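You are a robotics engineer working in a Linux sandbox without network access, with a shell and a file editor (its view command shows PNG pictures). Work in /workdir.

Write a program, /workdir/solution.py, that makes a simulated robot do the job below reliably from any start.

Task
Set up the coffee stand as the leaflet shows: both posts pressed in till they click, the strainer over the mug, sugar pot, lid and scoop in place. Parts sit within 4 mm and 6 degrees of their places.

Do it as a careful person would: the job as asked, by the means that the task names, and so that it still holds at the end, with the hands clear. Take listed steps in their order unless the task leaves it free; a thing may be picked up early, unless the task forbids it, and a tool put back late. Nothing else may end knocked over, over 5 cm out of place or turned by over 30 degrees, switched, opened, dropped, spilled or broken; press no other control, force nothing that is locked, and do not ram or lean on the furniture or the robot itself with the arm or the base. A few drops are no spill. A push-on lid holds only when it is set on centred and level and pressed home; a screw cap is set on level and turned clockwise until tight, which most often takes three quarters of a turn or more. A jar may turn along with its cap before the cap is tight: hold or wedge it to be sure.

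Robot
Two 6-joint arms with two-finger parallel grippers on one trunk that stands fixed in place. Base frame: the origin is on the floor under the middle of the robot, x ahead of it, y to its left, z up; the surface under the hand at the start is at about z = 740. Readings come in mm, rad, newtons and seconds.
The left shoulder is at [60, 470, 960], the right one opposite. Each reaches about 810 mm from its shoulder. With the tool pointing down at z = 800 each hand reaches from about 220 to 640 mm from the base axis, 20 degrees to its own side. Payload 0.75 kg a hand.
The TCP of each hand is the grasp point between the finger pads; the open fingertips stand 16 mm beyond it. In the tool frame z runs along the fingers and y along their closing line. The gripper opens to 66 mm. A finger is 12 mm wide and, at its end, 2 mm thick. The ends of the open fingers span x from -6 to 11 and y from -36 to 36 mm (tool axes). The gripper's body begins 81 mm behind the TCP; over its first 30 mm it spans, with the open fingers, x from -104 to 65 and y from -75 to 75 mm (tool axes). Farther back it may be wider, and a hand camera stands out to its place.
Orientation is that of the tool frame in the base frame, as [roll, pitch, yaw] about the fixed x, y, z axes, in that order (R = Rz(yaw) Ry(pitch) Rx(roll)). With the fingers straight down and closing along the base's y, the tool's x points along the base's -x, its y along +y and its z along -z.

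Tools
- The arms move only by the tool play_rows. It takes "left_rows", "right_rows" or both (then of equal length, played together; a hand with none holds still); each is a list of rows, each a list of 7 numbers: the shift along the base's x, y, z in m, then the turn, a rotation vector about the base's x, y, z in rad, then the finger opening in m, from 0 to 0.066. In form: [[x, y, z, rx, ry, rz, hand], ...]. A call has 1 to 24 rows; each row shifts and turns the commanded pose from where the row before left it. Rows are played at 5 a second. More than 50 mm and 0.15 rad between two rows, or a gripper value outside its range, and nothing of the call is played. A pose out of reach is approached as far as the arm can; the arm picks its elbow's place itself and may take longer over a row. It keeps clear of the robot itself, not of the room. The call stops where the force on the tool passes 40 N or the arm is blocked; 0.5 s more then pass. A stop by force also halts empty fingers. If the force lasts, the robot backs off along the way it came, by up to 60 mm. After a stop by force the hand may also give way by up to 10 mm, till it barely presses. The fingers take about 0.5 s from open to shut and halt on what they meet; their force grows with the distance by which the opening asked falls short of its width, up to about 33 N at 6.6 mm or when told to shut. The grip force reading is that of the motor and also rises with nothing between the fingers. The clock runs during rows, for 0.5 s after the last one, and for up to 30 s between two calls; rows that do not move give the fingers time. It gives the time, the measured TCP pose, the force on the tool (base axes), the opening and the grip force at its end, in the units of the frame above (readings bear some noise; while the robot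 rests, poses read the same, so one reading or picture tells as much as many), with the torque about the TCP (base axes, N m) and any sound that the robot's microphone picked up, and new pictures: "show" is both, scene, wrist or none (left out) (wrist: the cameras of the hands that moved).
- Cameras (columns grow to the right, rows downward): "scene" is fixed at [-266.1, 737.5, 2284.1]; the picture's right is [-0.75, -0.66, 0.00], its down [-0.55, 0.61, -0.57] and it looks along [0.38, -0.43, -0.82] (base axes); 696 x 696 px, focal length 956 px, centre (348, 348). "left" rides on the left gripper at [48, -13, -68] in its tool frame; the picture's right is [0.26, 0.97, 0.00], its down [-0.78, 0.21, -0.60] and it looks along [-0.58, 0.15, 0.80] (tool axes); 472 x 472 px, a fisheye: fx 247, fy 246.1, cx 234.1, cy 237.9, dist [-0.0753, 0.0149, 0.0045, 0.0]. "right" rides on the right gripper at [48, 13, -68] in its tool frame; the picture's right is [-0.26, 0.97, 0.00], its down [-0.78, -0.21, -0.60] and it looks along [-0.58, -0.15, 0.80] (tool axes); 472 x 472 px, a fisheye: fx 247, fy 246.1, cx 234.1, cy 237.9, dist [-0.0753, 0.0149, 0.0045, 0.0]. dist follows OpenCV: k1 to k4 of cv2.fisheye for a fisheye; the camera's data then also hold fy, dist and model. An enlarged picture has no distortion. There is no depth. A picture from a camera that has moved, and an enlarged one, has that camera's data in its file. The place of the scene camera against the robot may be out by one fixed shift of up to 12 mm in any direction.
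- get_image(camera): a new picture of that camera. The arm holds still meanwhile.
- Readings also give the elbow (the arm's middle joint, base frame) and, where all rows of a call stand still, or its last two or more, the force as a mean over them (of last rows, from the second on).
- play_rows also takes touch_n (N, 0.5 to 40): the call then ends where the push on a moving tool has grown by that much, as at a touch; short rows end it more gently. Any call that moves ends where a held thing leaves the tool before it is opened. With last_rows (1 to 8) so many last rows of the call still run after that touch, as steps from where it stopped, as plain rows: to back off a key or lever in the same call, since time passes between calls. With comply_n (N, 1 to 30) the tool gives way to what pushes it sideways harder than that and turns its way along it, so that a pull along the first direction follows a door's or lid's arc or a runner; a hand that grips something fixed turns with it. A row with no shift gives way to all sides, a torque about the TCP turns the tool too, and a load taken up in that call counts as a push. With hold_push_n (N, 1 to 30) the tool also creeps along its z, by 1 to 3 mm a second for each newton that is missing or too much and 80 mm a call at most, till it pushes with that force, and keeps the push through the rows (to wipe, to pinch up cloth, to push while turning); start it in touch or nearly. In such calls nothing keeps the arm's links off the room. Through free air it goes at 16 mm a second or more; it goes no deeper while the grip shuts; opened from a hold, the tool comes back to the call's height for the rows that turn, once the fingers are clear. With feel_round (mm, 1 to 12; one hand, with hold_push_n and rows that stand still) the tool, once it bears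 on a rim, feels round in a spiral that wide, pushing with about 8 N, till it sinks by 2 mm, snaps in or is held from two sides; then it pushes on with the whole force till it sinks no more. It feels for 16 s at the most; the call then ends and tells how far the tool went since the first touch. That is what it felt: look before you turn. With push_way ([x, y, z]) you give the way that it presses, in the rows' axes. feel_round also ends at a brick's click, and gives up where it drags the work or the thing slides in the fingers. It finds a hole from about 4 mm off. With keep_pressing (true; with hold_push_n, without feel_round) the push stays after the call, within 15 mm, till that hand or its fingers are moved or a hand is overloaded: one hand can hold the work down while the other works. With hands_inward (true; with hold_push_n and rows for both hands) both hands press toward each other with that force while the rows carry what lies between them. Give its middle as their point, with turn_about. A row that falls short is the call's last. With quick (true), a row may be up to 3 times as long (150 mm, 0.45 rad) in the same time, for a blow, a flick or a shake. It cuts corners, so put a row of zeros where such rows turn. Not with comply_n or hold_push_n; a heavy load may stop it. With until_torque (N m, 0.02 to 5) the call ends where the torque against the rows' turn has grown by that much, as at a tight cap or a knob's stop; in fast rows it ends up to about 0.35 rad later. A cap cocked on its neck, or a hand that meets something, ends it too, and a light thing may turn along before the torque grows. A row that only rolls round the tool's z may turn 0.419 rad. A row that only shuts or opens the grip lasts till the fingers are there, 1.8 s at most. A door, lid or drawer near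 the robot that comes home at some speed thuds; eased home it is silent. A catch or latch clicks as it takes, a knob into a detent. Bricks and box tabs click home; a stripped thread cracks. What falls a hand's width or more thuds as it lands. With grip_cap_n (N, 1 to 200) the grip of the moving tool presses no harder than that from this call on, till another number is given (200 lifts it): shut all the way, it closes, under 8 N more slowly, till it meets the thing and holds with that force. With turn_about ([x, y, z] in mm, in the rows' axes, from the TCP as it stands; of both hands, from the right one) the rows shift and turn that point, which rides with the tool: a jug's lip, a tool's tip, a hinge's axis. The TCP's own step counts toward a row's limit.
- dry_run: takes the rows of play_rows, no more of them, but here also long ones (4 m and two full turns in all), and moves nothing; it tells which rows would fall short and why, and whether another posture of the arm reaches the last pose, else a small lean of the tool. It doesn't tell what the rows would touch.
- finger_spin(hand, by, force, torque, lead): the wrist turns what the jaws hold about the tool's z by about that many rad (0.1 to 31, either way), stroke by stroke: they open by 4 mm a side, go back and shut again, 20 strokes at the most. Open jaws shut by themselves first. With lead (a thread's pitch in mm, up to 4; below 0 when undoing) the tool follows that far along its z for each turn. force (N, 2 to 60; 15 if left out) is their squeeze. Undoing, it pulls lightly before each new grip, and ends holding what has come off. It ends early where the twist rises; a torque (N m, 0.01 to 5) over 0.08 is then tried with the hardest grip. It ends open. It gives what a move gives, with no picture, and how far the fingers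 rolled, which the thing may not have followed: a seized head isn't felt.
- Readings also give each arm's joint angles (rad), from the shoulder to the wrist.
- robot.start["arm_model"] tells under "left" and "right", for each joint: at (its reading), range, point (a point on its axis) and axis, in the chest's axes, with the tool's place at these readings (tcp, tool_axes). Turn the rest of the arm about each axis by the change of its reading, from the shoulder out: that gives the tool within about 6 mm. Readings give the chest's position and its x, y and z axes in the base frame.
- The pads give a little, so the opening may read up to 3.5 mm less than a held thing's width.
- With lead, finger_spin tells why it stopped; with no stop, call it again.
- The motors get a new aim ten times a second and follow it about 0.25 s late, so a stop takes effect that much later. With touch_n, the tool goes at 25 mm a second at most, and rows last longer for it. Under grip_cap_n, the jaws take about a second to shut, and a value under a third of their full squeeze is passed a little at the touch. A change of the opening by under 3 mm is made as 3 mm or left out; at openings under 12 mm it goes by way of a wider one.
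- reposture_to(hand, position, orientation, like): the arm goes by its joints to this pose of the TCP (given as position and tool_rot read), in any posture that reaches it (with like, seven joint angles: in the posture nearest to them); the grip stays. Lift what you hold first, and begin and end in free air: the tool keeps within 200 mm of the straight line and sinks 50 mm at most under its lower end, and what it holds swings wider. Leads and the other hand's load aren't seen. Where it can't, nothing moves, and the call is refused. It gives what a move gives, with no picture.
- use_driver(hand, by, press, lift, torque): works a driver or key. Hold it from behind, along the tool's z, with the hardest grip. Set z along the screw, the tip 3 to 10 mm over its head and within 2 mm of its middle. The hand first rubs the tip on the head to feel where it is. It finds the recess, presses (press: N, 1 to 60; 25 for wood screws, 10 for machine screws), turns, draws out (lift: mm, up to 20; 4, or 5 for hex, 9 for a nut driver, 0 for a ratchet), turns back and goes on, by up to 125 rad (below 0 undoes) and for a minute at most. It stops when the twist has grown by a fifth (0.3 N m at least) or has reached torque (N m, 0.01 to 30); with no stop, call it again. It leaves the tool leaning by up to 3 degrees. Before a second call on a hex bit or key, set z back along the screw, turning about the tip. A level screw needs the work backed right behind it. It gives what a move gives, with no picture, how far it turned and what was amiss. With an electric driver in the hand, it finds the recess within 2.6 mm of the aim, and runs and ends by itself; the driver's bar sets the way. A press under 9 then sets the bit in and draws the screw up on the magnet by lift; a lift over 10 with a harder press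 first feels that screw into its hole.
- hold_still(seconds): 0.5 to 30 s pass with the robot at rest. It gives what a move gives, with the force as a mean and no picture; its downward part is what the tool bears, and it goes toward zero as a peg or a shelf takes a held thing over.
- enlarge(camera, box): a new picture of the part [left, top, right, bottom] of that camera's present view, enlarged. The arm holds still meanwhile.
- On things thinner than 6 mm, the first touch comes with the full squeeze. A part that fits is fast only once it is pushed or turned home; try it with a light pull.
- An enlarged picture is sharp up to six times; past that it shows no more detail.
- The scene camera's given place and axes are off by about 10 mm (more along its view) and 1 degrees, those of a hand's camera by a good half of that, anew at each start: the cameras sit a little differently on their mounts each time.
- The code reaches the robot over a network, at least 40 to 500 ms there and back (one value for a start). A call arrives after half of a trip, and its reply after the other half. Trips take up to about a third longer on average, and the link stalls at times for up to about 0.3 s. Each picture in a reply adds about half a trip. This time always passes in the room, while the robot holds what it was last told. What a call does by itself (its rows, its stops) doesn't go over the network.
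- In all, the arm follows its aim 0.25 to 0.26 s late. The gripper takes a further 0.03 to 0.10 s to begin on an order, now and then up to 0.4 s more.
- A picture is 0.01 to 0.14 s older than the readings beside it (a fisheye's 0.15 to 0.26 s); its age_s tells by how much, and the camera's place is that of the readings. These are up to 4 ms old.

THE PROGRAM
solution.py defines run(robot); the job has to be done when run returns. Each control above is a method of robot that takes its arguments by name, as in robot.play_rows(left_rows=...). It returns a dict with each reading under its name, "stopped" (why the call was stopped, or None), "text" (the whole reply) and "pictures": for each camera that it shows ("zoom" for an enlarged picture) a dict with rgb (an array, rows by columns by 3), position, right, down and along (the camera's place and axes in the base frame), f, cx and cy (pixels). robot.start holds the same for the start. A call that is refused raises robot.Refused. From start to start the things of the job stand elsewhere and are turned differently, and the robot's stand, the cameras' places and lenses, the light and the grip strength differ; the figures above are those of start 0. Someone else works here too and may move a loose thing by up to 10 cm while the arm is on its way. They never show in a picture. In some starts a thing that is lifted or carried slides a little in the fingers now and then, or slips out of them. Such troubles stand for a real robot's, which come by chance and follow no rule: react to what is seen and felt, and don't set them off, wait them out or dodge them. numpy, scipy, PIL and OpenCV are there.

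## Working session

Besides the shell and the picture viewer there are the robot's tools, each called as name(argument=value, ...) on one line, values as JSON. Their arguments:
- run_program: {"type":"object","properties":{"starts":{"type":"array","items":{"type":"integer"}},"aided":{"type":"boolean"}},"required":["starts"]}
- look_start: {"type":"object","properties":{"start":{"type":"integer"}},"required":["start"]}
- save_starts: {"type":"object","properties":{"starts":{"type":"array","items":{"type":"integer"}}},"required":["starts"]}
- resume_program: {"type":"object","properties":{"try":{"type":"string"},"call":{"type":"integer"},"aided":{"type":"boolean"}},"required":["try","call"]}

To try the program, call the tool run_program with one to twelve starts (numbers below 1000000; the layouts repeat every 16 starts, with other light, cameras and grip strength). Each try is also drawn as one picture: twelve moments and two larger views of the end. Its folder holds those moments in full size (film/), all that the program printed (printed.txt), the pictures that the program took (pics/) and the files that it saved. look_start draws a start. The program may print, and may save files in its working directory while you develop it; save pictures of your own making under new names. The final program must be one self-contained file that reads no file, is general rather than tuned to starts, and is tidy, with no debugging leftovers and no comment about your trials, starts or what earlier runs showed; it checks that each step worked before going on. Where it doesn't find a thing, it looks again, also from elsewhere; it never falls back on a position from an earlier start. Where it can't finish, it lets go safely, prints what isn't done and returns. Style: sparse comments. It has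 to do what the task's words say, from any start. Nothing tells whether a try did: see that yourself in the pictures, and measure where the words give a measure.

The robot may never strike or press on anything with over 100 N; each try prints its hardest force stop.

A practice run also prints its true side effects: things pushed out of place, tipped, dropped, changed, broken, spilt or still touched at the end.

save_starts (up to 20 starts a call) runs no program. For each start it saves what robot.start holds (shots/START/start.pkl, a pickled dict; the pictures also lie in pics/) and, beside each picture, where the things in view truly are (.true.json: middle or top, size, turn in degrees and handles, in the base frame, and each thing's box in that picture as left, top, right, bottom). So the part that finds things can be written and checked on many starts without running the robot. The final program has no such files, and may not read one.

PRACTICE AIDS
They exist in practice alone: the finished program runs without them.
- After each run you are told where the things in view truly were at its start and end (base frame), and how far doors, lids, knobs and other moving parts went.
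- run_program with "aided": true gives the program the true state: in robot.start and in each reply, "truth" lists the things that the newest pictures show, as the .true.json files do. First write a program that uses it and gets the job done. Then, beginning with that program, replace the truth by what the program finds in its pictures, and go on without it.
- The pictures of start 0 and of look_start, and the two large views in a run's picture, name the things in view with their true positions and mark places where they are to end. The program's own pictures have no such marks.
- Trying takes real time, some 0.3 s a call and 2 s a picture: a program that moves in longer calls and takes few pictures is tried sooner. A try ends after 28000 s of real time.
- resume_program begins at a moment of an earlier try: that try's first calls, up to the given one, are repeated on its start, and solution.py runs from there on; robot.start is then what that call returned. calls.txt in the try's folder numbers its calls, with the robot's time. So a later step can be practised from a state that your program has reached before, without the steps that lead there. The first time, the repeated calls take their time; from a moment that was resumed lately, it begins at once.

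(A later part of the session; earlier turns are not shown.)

```bash
cd /workdir; cat src/f_world.py
```

```text
# ---------------------------------------------------------------- what is where

ARM_DOUBT = np.r_[np.array([1.0, 0.9, 0.9, 2, 2, 2.2]) * DEG, 5, 5, 5, np.full(3, 0.45 * DEG)]
LYING, FALLEN, LEANING = (8, 8, 1, 0.01, 0.01, 0.2), (8, 8, 2, 0.08, 0.08, 0.2), (13, 13, 13, 0.22, 0.22, 0.22)
IN_HAND = (1.3, 0.7, 1.3, 0.04, 0.035, 0.04)
HANGING = pose(p=(0, 0, TABLE_Z + BEAKER_TOP))
TABLE_TONE = np.array([122, 153, 167])


class Thing:
    """A part or an obstacle. T is its pose in the room or, while it is held, in the tool's frame."""

    def __init__(self, name, kind, slot):
        self.name, self.kind, self.slot = name, kind, slice(slot, slot + 6)
        self.T, self.rest, self.holder = None, None, None
        self.support, self.seat, self.depth, self.grip = None, None, 0.0, None
        self.last, self.goal, self.quality = None, None, 0.0
        self.fast, self.astray, self.tight, self.checked = False, False, False, False

    @property
    def pose(self):
        return self.holder.tool @ self.T if self.holder else self.T

    @property
    def middle(self):
        return apply(self.pose, self.kind.mid)

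    @property
    def cloud(self):
        return apply(self.pose, self.kind.cloud)

    @property
    def done(self):
        """Once a close look has checked the place, the rougher looks from afar count only if they differ much."""
        limits = (6, 7) if self.fast or self.checked else (3.5, 5.5)
        return bool(self.goal) and self.goal.holds(self, *limits) and self.fast == self.goal.clicks

    @property
    def snug(self):
        return self.done and self.goal.holds(self, 6, 3.5)

    def level(self):
        """Lays it on its rest, which fixes its height and tilt."""
        if self.rest is not None:
            self.T = flat_pose(*self.T[:2, 3], 0, yaw_of(self.T @ inv(self.rest))) @ self.rest


class World:
    """A Kalman filter over both arms' calibration and the poses of all things."""

    def __init__(self, arms):
        self.arms = arms
        kinds = dict(base=BASE, leaflet=LEAFLET, block=BLOCK, beaker=BEAKER, rest=REST, mug=MUG, pot=POT, lid=LID,
                     scoop=SCOOP, post_a=POST, post_b=POST, yoke=YOKE, strainer=STRAINER)
        self.things = [Thing(name, kind, 24 + 6 * k) for k, (name, kind) in enumerate(kinds.items())]
        vars(self).update({thing.name: thing for thing in self.things})
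        self.parts, self.posts = self.things[5:], [self.post_a, self.post_b]
        self.P = np.diag(np.r_[ARM_DOUBT, ARM_DOUBT, np.ones(6 * len(kinds))] ** 2)

    def known(self, *but):
        return [thing for thing in self.things if thing.T is not None and thing not in but]

    @contextlib.contextmanager
    def supposing(self):
        """Undoes afterwards all that is learnt meanwhile."""
        states = [(owner, dict(vars(owner))) for owner in (self, *self.arms, *self.things)]
        self.P = self.P.copy()
        yield
        for owner, state in states:
            vars(owner).update(state)

    def room(self, *but):
        return Room(np.vstack([PLATFORM.cloud] + [thing.cloud for thing in self.known(*but) if not thing.holder]))

    def tie(self, index, H, sigmas):
        """Makes these states follow H times the others, give or take sigmas."""
        rows = H @ self.P
        own = rows @ H.T + np.diag(np.square(sigmas))
        self.P[index], self.P[:, index] = rows, rows.T
        self.P[index, index] = own

    def put(self, thing, T, doubt=(3, 3, 3, 0.03, 0.03, 0.05), rest=None, holder=None, support=None, by=None):
        """Sets a pose anew; the doubt counts against its support, or against the arm by which it is known."""
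        thing.T, thing.rest, thing.holder, thing.support = T, rest, holder, support
        thing.seat = inv(support.T) @ T if support else None
        H = np.zeros((6, len(self.P)))
        if support:
            H[:, support.slot] = np.eye(6)
            H[:3, support.slot][:, 3:] = np.cross(np.eye(3), T[:3, 3] - support.T[:3, 3]).T
        elif by:
            first = 12 * self.arms.index(by)
            H[:, first:first + 6] = by.jacobian(by.q, T[:3, 3])
        self.tie(thing.slot, H, doubt)

    def slacken(self, thing, by):
        """Leaves room for a thing to have shifted and turned: a held one between the pads."""
        A = np.eye(6)
        A[:3, 3:] = np.cross(np.eye(3), thing.T[:3, 3] * bool(thing.holder)).T
        self.P[thing.slot, thing.slot] += A @ np.diag(np.square(by)) @ A.T

    def loosen(self, thing, by=(0.4, 0.4, 0.4, 0.004, 0.004, 0.004)):
        """Leaves room for the arm's own small errors, which change from one posture to the next."""
        if thing.support and thing.support.T is not None:
            play = 0.06 if thing.kind is SCOOP and thing.depth == PEG else 0.01
            T = thing.goal.settled(thing.T) if thing.done else thing.support.T @ thing.seat
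            doubt = np.array([1, 1, 0.5, play, play, 0.03]) * (0.3 if thing.fast else 1)
            self.put(thing, T, doubt, thing.rest, support=thing.support)
        self.P[thing.slot, thing.slot] += np.diag(np.square(by))
        if thing.rest is not None:
            thing.level()
            self.tie(slice(thing.slot.start + 2, thing.slot.start + 5), np.zeros((3, len(self.P))), [0.7, 0.004, 0.004])

    def drift(self, arm):
        first = 12 * self.arms.index(arm)
        self.P[first:first + 6, first:first + 6] += np.diag(np.square([0.001, 0.0015, 0.0015, 0.002, 0.002, 0.002]))

    def reseat(self):
        for thing in self.known():
            if thing.support and thing.support.T is not None:
                thing.T = thing.support.pose @ thing.seat

    def slopes(self, view, thing, point):
        """How the thing's pose against the camera changes with the filter's state."""
        H = np.zeros((6, len(self.P)))
        first, R = 12 * self.arms.index(view.arm), view.tool[:3, :3]
        if thing and not thing.holder:
            H[:, first:first + 6] = -view.arm.jacobian(view.q, point)
        H[:3, first + 6:first + 9] = -R
        H[:, first + 9:first + 12] = -np.vstack([np.cross(R.T, point - view.eye).T, R])
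        if thing:
            H[:, thing.slot] = np.kron(np.eye(2), R if thing.holder else np.eye(3))
        return H

    def absorb(self, H, S, change, cov):
        gain = self.P @ H.T @ np.linalg.inv(S)
        self.P = self.P - gain @ (S - cov) @ gain.T
        self.P = (self.P + self.P.T) / 2
        step = gain @ change
        for arm, x in zip(self.arms, step[:24].reshape(2, 12)):
            arm.offsets, arm.camera = arm.offsets + x[:6], nudged(arm.camera, x[6:])
        for thing in self.known():
            thing.T = nudged(thing.T, step[thing.slot])

    def scenery(self, view, *but):
        """The bodies that may hide a thing or show behind it."""
        bodies = [(fingers(round(view.opening, 1)), view.tool), (PLATFORM.shape, np.eye(4))]
        for thing in self.known(*but):
            if not thing.holder or thing.holder is view.arm:
                bodies.append((thing.kind.shape, view.tool @ thing.T if thing.holder else thing.T))
        return bodies

    def balance_white(self, arm, views):
        """Scales the camera's colours so that the table has its usual tone."""
        pixels = []
        for view in views:
            uv = np.mgrid[4:view.size:8, 4:view.size:8].reshape(2, -1).T
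            bare = cast(self.scenery(view), view.eye, view.rays(uv))[3] < 0
            bare &= (np.abs(view.on_plane(uv, TABLE_Z)[:, :2] - [480, 0]) < [250, 520]).all(1)
            pixels.append(view.raw[uv[bare, 1], uv[bare, 0]])
        pixels = np.vstack(pixels).astype(float)
        hues = tones(pixels)[:, 1:]
        arm.white = TABLE_TONE / np.median(pixels[np.linalg.norm(hues - np.median(hues, 0), axis=1) < 0.15], 0)

    def sight_fingers(self, view):
        """Calibrates the camera's place on the hand."""
        view.locate()
        H = self.slopes(view, None, view.tool[:3, 3])
        S = H @ self.P @ H.T + np.diag(np.square([0.15, 0.15, 0.15, 0.004, 0.004, 0.004]))
        tips, fits = fingers(round(view.opening, 1), 0, 30), []
        depth = math.sqrt(view.T[:3, 2] @ S[:3, :3] @ view.T[:3, 2])
        for k in (-1.6, -0.8, 0, 0.8, 1.6) if depth > 1 else (0,):
            T = shifted(view.tool, view.T[:3, 2] * k * depth)
            if depth > 1:
                T = slide(view, tips, T, [], 4 * depth)[0]
            for reaches in ((14, 8), (5, 3)):
                fit = refine(view, tips, T, view.tool, S, [(fingers(round(view.opening, 1), 30), T)], reaches)
                T = fit.T
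            fits.append(fit)
        fit = max(fits, key=lambda f: f.quality)
        if fit.quality > 0.45:
            self.absorb(H, S, between(view.tool, fit.T), fit.cov)
        return fit.quality

    def predict(self, view, thing):
        """Where the view should show the thing, the slopes of that, and its covariance."""
        view.locate()
        T = view.tool @ thing.T if thing.holder else thing.T
        H = self.slopes(view, thing, T[:3, 3])
        sight = apply(T, thing.kind.mid) - view.eye
        blur = norm(sight) / view.f
        floor = np.diag(np.square(np.r_[np.full(3, 0.05 + 0.2 * blur), np.full(3, (0.1 + 0.3 * blur) / thing.kind.radius)]))
        floor[:3, :3] += np.outer(sight, sight) * ((0.2 + 0.3 * blur) / thing.kind.radius) ** 2
        return T, H, H @ self.P @ H.T + floor

    def match(self, view, thing, starts=()):
        """The best fit of the thing near where it is expected."""
        T, _, S = self.predict(view, thing)
        others = self.scenery(view, thing)
        scale = view.f / max(30.0, (apply(T, thing.kind.mid) - view.eye) @ view.T[:3, 2])
        doubt = math.sqrt(np.trace(S[:3, :3]) / 2 + np.trace(S[3:, 3:]) * norm(thing.kind.mid) ** 2 / 3)
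        starts = list(starts) or [T]
        if doubt * scale > 4:
            starts.append(slide(view, thing.kind.shape, starts[0], others, 3 * doubt)[0])
        reaches = (22, 12, 7, 4) if doubt * scale > 8 else (12, 7, 4) if doubt * scale > 2 else (7, 4, 3)
        fits = [refine(view, thing.kind.shape, start, T, S, others, reaches) for start in starts]
        return max(fits, key=lambda f: f.quality * min(1.0, f.cover / 25))

    def sight(self, view, thing, starts=(), least=0.5, gate=40):
        """Takes in what the view shows of the thing. True: seen. False: not where it was. None: hidden."""
        if not thing.holder:
            self.loosen(thing)
        fit = self.match(view, thing, starts)
        if fit.quality < 0.8 and fit.cover >= 12 and not starts and not thing.fast:
            before, level, far = self.P.copy(), thing.rest is not None, 14 if fit.quality < 0.5 and thing is self.base else 3
            self.slacken(thing, (far, far, 1, 0.005, 0.005, 0.06) if level else (2, 2, 2, 0.04, 0.04, 0.06))
            second = self.match(view, thing)
            if second.quality > max(fit.quality + 0.12, 0.6) and second.cover > 0.7 * fit.cover:
                fit = second
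            else:
                self.P = before
        thing.quality = fit.quality
        thing.fit = fit  # dbg
        if fit.cover < 12:
            return None
        T, H, S = self.predict(view, thing)
        change = between(T, fit.T)
        if change @ np.linalg.solve(S, change) > gate:
            if thing.holder or fit.quality < 0.85 or fit.cover < 40:
                return False
            self.P[thing.slot, thing.slot] += np.outer(change, change)
            T, H, S = self.predict(view, thing)
        if fit.quality < least:
            return False
        self.absorb(H, S, change, fit.cov)
        if thing.support and thing.support.T is not None:
            thing.seat = inv(thing.support.T) @ thing.T
        elif thing.astray and thing.rest is None and not thing.holder:
            self.ground(thing)
        self.reseat()
        return True

    def follow_slip(self, view, thing):
        """Tries where a held thing may have slid or swung to between the pads, and takes it to be there if that fits clearly better."""
        usual, closing = self.match(view, thing), view.tool[:3, 1]
        if usual.quality > 0.86 or view.inside(view.project(thing.cloud)).mean() < 0.85:
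            return

        def merit(fit):
            return fit.quality * min(1.0, fit.cover / max(25.0, 0.85 * usual.cover))

        with self.supposing():
            self.slacken(thing, (5, 1, 6, 0.05, 0.18, 0.06))
            (T, _, S), others = self.predict(view, thing), self.scenery(view, thing)
            starts = [shifted(view.tool @ pose(rot_y(swing)) @ thing.T, rise * unit(Z - closing * closing[2]))
                      for rise in (-14, -9, -4.5, 0, 5) for swing in (0, -0.08, 0.08, -0.17, 0.17)]
            fits = sorted((refine(view, thing.kind.shape, start, T, S, others, (9,)) for start in starts), key=merit)
            best = max((refine(view, thing.kind.shape, fit.T, T, S, others, (7, 4)) for fit in fits[-4:]), key=merit)
        if merit(best) - merit(usual) > 0.1 + 2 * max(0.0, 0.86 - merit(best)):
            note("SLIP", thing.name, between(T, best.T) * [1, 1, 1, 57, 57, 57], f"{usual.quality:.2f} {best.quality:.2f}")
            self.put(thing, inv(view.tool) @ best.T, np.full(6, 1e-3), holder=thing.holder)
            self.slacken(thing, IN_HAND)

    def ground(self, thing):
        """A fallen thing that comes near the table touches it."""
        lowest = thing.cloud[thing.cloud[:, 2].argmin()]
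        if lowest[2] < TABLE_Z + 11:
            H = np.zeros((1, len(self.P)))
            H[0, thing.slot] = np.r_[Z, np.cross(lowest - thing.T[:3, 3], Z)]
            S = H @ self.P @ H.T + 0.3
            share = S / (S + 1.5)
            self.absorb(H, S, share[0] * (TABLE_Z - lowest[2]), (1 - share) * S)

    def turn_over(self, view, thing):
        """Turns a thing half round its axis, if the view shows it so."""
        def turn():
            thing.T, thing.rest, thing.seat = (None if T is None else T @ pose(rot_z(PI)) for T in (thing.T, thing.rest, thing.seat))

        fits = []
        for _ in range(2):
            with self.supposing():
                self.slacken(thing, (2, 2, 2, 0.04, 0.04, 0.04))
                fits.append(self.match(view, thing))
            turn()
        note("  sides", *[f"{f.quality:.2f}/{f.cover:.0f}" for f in fits])
        if min(fit.cover for fit in fits) > 60 and fits[1].quality > max(0.8, fits[0].quality + 0.03):
            turn()

    def aim_handle(self, thing, views):
        """Turns a round thing so that its handle lies where the views show it, and tells how plain that is."""
        yaws = wrap(np.arange(72) * 5 * DEG)
        spine = np.vstack([apply(part.at, np.outer([0.4, 1, 1.6], part.mid)) for part in thing.kind.handle])
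        spine = np.vstack([spine @ rot_z(yaw).T for yaw in yaws])
        score = np.zeros(len(yaws))
        for view in views:
            T = self.predict(view, thing)[0]
            P = apply(T, spine)
            uv, far = view.project(P), np.linalg.norm(P - view.eye, axis=1)
< truncated lines 300-331 >
...(owner > 1)) * cv2.dilate(suits, np.ones((3, 3), np.uint8)))
        return 1 - taken

    def candidates(self, view, thing, rests, near=None, count=3):
        """The best few poses, all unlike, at which the thing's colours lie on unexplained pixels, as (score, pose)."""
        if not rests:
            return []
        kind, free, found, best = thing.kind, self.unexplained(view, thing), [], []
        mask = cv2.morphologyEx((view.S[..., kind.paint] * free > 0.5).astype(np.uint8), cv2.MORPH_CLOSE, np.ones((5, 5)))
        _, _, stats, centres = cv2.connectedComponentsWithStats(mask)
        for k, rest in itertools.product(np.argsort(-stats[1:, 4])[:5] + 1, rests):
            spot = view.on_plane(centres[k:k + 1], apply(rest, kind.mid)[2])[0]
            span = kind.radius * view.f / norm(spot - view.eye) / (unit(spot - view.eye) @ view.T[:3, 2]) ** 2
            if 0.03 * span ** 2 + 15 < stats[k, 4] < 25 * span ** 2 and (near is None or norm((spot - near)[:2]) < 200):
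                found += correlate(view, free, kind, rest, spot, kind.yaws(rest, 15), span, stats[k])
        for score, T in sorted(found, key=lambda c: -c[0]):
            if len(best) < count and all((np.abs(between(T, U)) > [12, 12, 12, 0.5, 0.5, 0.5]).any() for _, U in best):
                best.append((score, T))
        return best

    def find(self, thing, views, rest, near, least, doubt=LYING):
        """Searches the views for the thing lying so, and takes the best find that scores over least into the filter."""
        best, level = (least, None, None), rest if doubt is LYING else None
        for view in views:
            for score, T in self.candidates(view, thing, [rest], near):
                if score + 0.95 > best[0]:
                    with self.supposing():
                        self.put(thing, T, doubt, level)
                        fit = self.match(view, thing)
                    best = max(best, (score + fit.quality * min(1.0, fit.cover / 30), fit.T, view), key=lambda b: b[0])
            if best[0] > 1.62:
                break

        def take_in():
            self.put(thing, T, (40, 40, *doubt[2:]), level)
            return self.sight(first, thing, [T], 0.35)

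        _, T, first = best
        with self.supposing():
            found = first and take_in()
        if found:
            take_in()
            for view in views:
                if view is not first and self.trusts(view, thing):
                    self.sight(view, thing)
            if thing.kind.handle:
                self.aim_handle(thing, views)
        return bool(found)

    def trusts(self, view, thing):
        """A view that is hardly calibrated yet has to show most of the thing, or the fit may slide along an edge."""
        if np.trace(self.predict(view, thing)[2][:3, :3]) < 12 ** 2:
            return True
        fit = self.match(view, thing)
        return fit.quality > 0.8 and fit.length > 3.5 * thing.kind.radius

    def find_seated(self, thing, views, spots):
        """Tries each of the spots for the thing, and takes it to be in the one that fits best."""
        def seat(spot):
            self.put(thing, spot.T, (1, 1, 1, 0.02, 0.02, 0.1), support=spot.support)
            thing.depth = spot.depth
            fits = [self.match(view, thing) for view in views]
            return sum(f.quality * f.cover for f in fits) / (10 + sum(f.cover for f in fits))

        with self.supposing():
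            scores = [seat(spot) for spot in spots]
        note("  seated", thing.name, np.round(scores, 2).tolist())
        if max(scores, default=0) > 0.62:
            seat(spots[np.argmax(scores)])
        return max(scores, default=0) > 0.62

    def sockets(self, *supports):
        """The free holes of the peg block and of the base that take a post."""
        spots = [Spot(flat_pose(x, 0, BLOCK_TOP - PEG), self.block, PEG) for x in BLOCK_SPOTS]
        spots += [Spot(flat_pose(*hole, BASE_TOP - PEG), self.base, PEG, 0.5) for hole in POST_SPOTS]
        feet = [thing.T[:3, 3] for thing in self.known() if thing.kind in (POST, SCOOP) and not thing.holder]
        return [spot for spot in spots if spot.support in supports and spot.support.T is not None
                and all(norm(spot.T[:3, 3] - foot) > 15 for foot in feet)]

    def look_for(self, thing, views, near=None, least=1.0):
        """Searches the views for a thing that lies as things of its kind do at first."""
        if thing is self.leaflet:
            return self.find_leaflet(views)
        if thing.astray and thing.rest is None:
            return False
        if thing.kind is POST:
            return self.find_seated(thing, views, self.sockets(self.block))
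        if thing is self.strainer:
            return self.find_in_beaker(views, near, least)
        return self.find(thing, views, thing.kind.rests[0], near, least, (8, 8, 8, 0.15, 0.15, 0.2) if thing is self.yoke else LYING)

    def find_in_beaker(self, views, near, least):
        """The beaker's bare steel hardly shows, so it is found by the strainer that hangs in it."""
        self.beaker.T, before = None, self.beaker.T
        found = self.find(self.strainer, views, HANGING, near, least)
        self.beaker.T = before
        if found:
            self.hang_strainer()
        return found

    def hang_strainer(self):
        self.put(self.beaker, flat_pose(*self.strainer.T[:2, 3], TABLE_Z))
        self.strainer.depth = SOCK

    def find_all(self, views):
        """Searches the views for all that is not known yet, the big things first."""
        for thing in (self.base, self.leaflet, self.block, self.post_a, self.post_b, self.yoke, self.strainer, self.pot,
                      self.lid, self.mug, self.rest, self.scoop):
            if thing.T is None:
                self.look_for(thing, views)

    def find_leaflet(self, views):
        """Tries the tent card at all places along the back of the table, for where blue gives way to its white face."""
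        def contrast(place, gap):
            rim = [((-130, y, 0), (0.44, 0, 0.9), -X) for y in range(-195, 196, 26)]
            rim += [((130 * (u - 1), 210 * side, 266 * u), -side * Y, side * Y) for u in (0.05, 0.15, 0.3) for side in (1, -1)]
            edge, inward, outward = np.array(rim).transpose(1, 0, 2)
            P, turn = np.array([edge + gap * inward, edge + gap * outward]), place[:, 2, None, None]
            P = np.stack([place[:, 0, None, None] + P[..., 0] * np.cos(turn) - P[..., 1] * np.sin(turn),
                          place[:, 1, None, None] + P[..., 0] * np.sin(turn) + P[..., 1] * np.cos(turn),
                          TABLE_Z + P[..., 2] + 0 * turn], -1)
            total = 0
            for view, warmth in zip(views, warmths):
                uv = view.project(P)
                ij = np.clip(uv.astype(int), 0, view.size - 1)
                value = np.where(view.inside(uv), warmth[ij[..., 1], ij[..., 0]], np.nan)
                total = total + np.nansum((value[:, 0] - value[:, 1]) * (view.score(uv[:, 0], WHITE) + 0.2), 1)
            return total

        warmths, best = [], np.array([870, 50, 0])
        for view in views:
            view.locate()
            L, a, b = np.moveaxis(tones(view.rgb), -1, 0)
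            warmths.append(np.where(L > -0.9, step_up(a - b, -0.3, -0.05), np.nan))
        for counts, step, gap in (((8, 18, 8), (16, 25, 0.07), 20), ((5, 5, 5), (4, 6, 0.015), 7)):
            places = best + np.array(list(itertools.product(*(range(-n, n + 1) for n in counts)))) * step
            scores = contrast(places, gap)
            best = places[scores.argmax()]
        self.leaflet.worth = scores.max()  # dbg
        if scores.max() > 4:
            self.put(self.leaflet, flat_pose(*best[:2], TABLE_Z, best[2]), rest=LEAFLET.rests[0])
        return self.leaflet.T is not None


class Inquiry:
    """Finds out from several views how a lost part has come to rest: in one of the spots, on the table or anyhow.

    A guess is a pose with its doubt."""

    def __init__(self, world, thing, spots):
        self.world, self.thing, self.spots, self.guess = world, thing, spots, None
        self.rests = thing.kind.rests + [HANGING] * (thing is world.strainer)

    def spot_at(self, T):
        return next((spot for spot in self.spots if norm((spot.T - T)[:3, 3]) < 5 and tilt_of(T) < 0.2), None)

    def rest_at(self, T):
        return next((rest for rest in self.rests if rest[2, :3] @ T[2, :3] > 0.997 and abs(rest[2, 3] - T[2, 3]) < 3), None)

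    def share_sunk(self, T):
        """How much of the thing would be within the table, the base or the peg block."""
        P = apply(T, self.thing.kind.cloud)
        sunk = P[:, 2] < TABLE_Z - 4
        for solid in {self.world.base, self.world.block}.intersection(self.world.known()):
            Q = apply(inv(solid.T), P)
            sunk |= (np.abs(Q - solid.kind.mid) < np.ptp(solid.kind.hull, axis=0) / 2 - 3).all(1)
        return sunk.mean()

    def colour_gain(self, view):
        """By how much the colours within the thing's outline suit it better than what lies behind it."""
        thing = self.thing
        P = thing.cloud[::len(thing.kind.cloud) // 400 + 1]
        uv, rays, others = view.project(P), unit(P - view.eye), self.world.scenery(view, thing)
        _, paint, _, owner = cast([(thing.kind.shape, thing.T)] + others, view.eye, rays)
        gain = view.score(uv, paint) - view.score(uv, cast(others, view.eye, rays)[1])
        return (gain * view.inside(uv) * (owner == 0)).mean()

    def weigh(self, guess, views):
        """Fits a guess to the views. Gives its merit, how strongly each view speaks for it, and the bettered guess."""
        w, thing, votes = self.world, self.thing, {}
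        with w.supposing():
            w.put(thing, *guess)
            for view in views * min(2, len(views)):
                fit = w.match(view, thing)
                T, H, S = w.predict(view, thing)
                change = between(T, fit.T)
                surprise = min(50.0, change @ np.linalg.solve(S, change))
                if fit.quality > 0.3 and fit.cover > 12 and surprise < 50:
                    w.absorb(H, S, change, fit.cov)
                    w.slacken(thing, (0.7, 0.7, 0.7, 0.005, 0.005, 0.005))
                edges = (fit.quality - 0.3 - surprise / 200) * fit.length / (5 * thing.kind.radius)
                votes[view] = edges + 0.5 * self.colour_gain(view)
            T = thing.T
        credit = 0.07 if self.spot_at(T) else 0.07 * (self.rest_at(T) is not None) - self.share_sunk(T)
        return np.mean(list(votes.values())) + credit, list(votes.values()), (T, guess[1])

    def guesses(self, view, close):
        w, thing, kind = self.world, self.thing, self.thing.kind
        heading = rot_z(yaw_of(thing.last.T)) if thing.last else np.eye(3)
        found = [(pose(R, spot.T[:3, 3]), (1.5, 1.5, 1, 0.05, 0.05, 0.15)) for spot in self.spots
                 for R in [spot.T[:3, :3], heading][:1 + bool(kind.fold)] if view.inside(view.project(spot.T[:3, 3]))]
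        raised = [shifted(rest, BASE_TOP * Z) for rest in kind.rests + kind.falls]
        for rests, doubt in ((self.rests, LYING), (kind.falls, FALLEN), (raised, LEANING), (kind.leanings * close, LEANING)):
            found += [(T, doubt) for _, T in w.candidates(view, thing, rests)]
        return found

    def consider(self, views, close):
        """Keeps the guess that suits the views best, new ones being drawn from the first. Gives the views' votes."""
        def ranked(guesses, views):
            return sorted((self.weigh(guess, views) for guess in guesses), key=lambda result: -result[0])

        results = ranked(self.guesses(views[0], close) + [self.guess] * bool(self.guess), views[:1])
        if results and close:
            results = ranked([guess for _, _, guess in results[:5]] + [self.guess] * bool(self.guess), views)
            (T, doubt), mid = results[0][2], self.thing.kind.mid
            twins = [(T @ pose(rotv(PI * axis), mid) @ pose(p=-mid), doubt) for axis in (X, Y, Z)]
            results = sorted(results + ranked(twins, views), key=lambda result: -result[0])
        self.results = results  # dbg
        merit, votes, guess = results[0] if results else (-1, [], None)
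        self.guess = guess if merit > 0 else self.guess
        return votes if merit > 0 else []

    def conclude(self, views):
        w, thing, T = self.world, self.thing, self.guess[0]
        if thing is w.yoke and T[2, 2] < 0:
            T = T @ pose(rotv(PI * X), YOKE_TOP * Z)
        spot, rest, room = self.spot_at(T), self.rest_at(T), w.room()
        w.put(thing, T, (2, 2, 2, 0.05, 0.05, 0.05), None if spot else rest, support=spot and spot.support)
        P = thing.cloud
        buried = (room.heights[room.cells(P)] - P[:, 2]).max()
        thing.depth = spot.depth if spot else min(buried, SOCK) * (buried > 12 and rest is None)
        if thing.rest is HANGING:
            w.hang_strainer()
        for view in views:
            w.sight(view, thing)
        if thing.kind.handle:
            w.aim_handle(thing, views)


def correlate(view, free, kind, rest, spot, yaws, span, blob):
    """Slides the kind's picture, at each yaw, over a blob and gives the best place for each."""
    cell = max(1.0, span / 18)
    half, home = 23, view.project(spot)
    reach = int(min(22, max(blob[2:4]) / 2 / cell * 0.6 + 6 + 10 * (blob[4] < 0.3 * span ** 2)))
    grid = np.arange(-half - reach, half + reach + 1) * cell
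    uv = home + np.stack(np.meshgrid(grid, grid), -1)
    ij = np.clip(uv.astype(int), 0, view.size - 1)
    valid = (free[ij[..., 1], ij[..., 0]] * view.inside(uv, 0)).astype(np.float32)
    S = view.S[ij[..., 1], ij[..., 0]]
    D, found = view.rays(uv[reach:-reach, reach:-reach].reshape(-1, 2)), []

    size = (fft.next_fast_len(len(grid), True),) * 2
    spectra = fft.rfft2(np.moveaxis(np.dstack([S, np.ones_like(valid)]), -1, 0) * valid, size)

    def total(*terms):
        product = sum(spectrum * fft.rfft2(mask.astype(np.float32), size).conj() for spectrum, mask in terms)
        return fft.irfft2(product, size)[:2 * reach + 1, :2 * reach + 1]

    for yaw in yaws:
        T = pose(rot_z(yaw) @ rest[:3, :3])
        T[:3, 3] = spot - T[:3, :3] @ kind.mid
        _, paint, _, owner = cast([(kind.shape, T)], view.eye, D)
        paint = np.where(owner == 0, paint, -1).reshape(2 * half + 1, -1)
        inside = (paint >= 0).astype(np.uint8)
        if inside.sum() < 10:
            continue
        ring = cv2.dilate(inside, np.ones((5, 5), np.uint8)) - inside
        score = total(*[(1.6 * spectra[p] - 0.6 * spectra[-1], paint == p) for p in set(paint[paint >= 0])])
        score /= 0.3 * inside.sum() + 0.7 * total((spectra[-1], inside))
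        _, best, _, corner = cv2.minMaxLoc(score - total((spectra[kind.paint], ring)) / ring.sum())
        there = view.on_plane([home + (np.array(corner) - reach) * cell], spot[2])[0]
        found.append((best, shifted(T, there - spot)))
    return found
```

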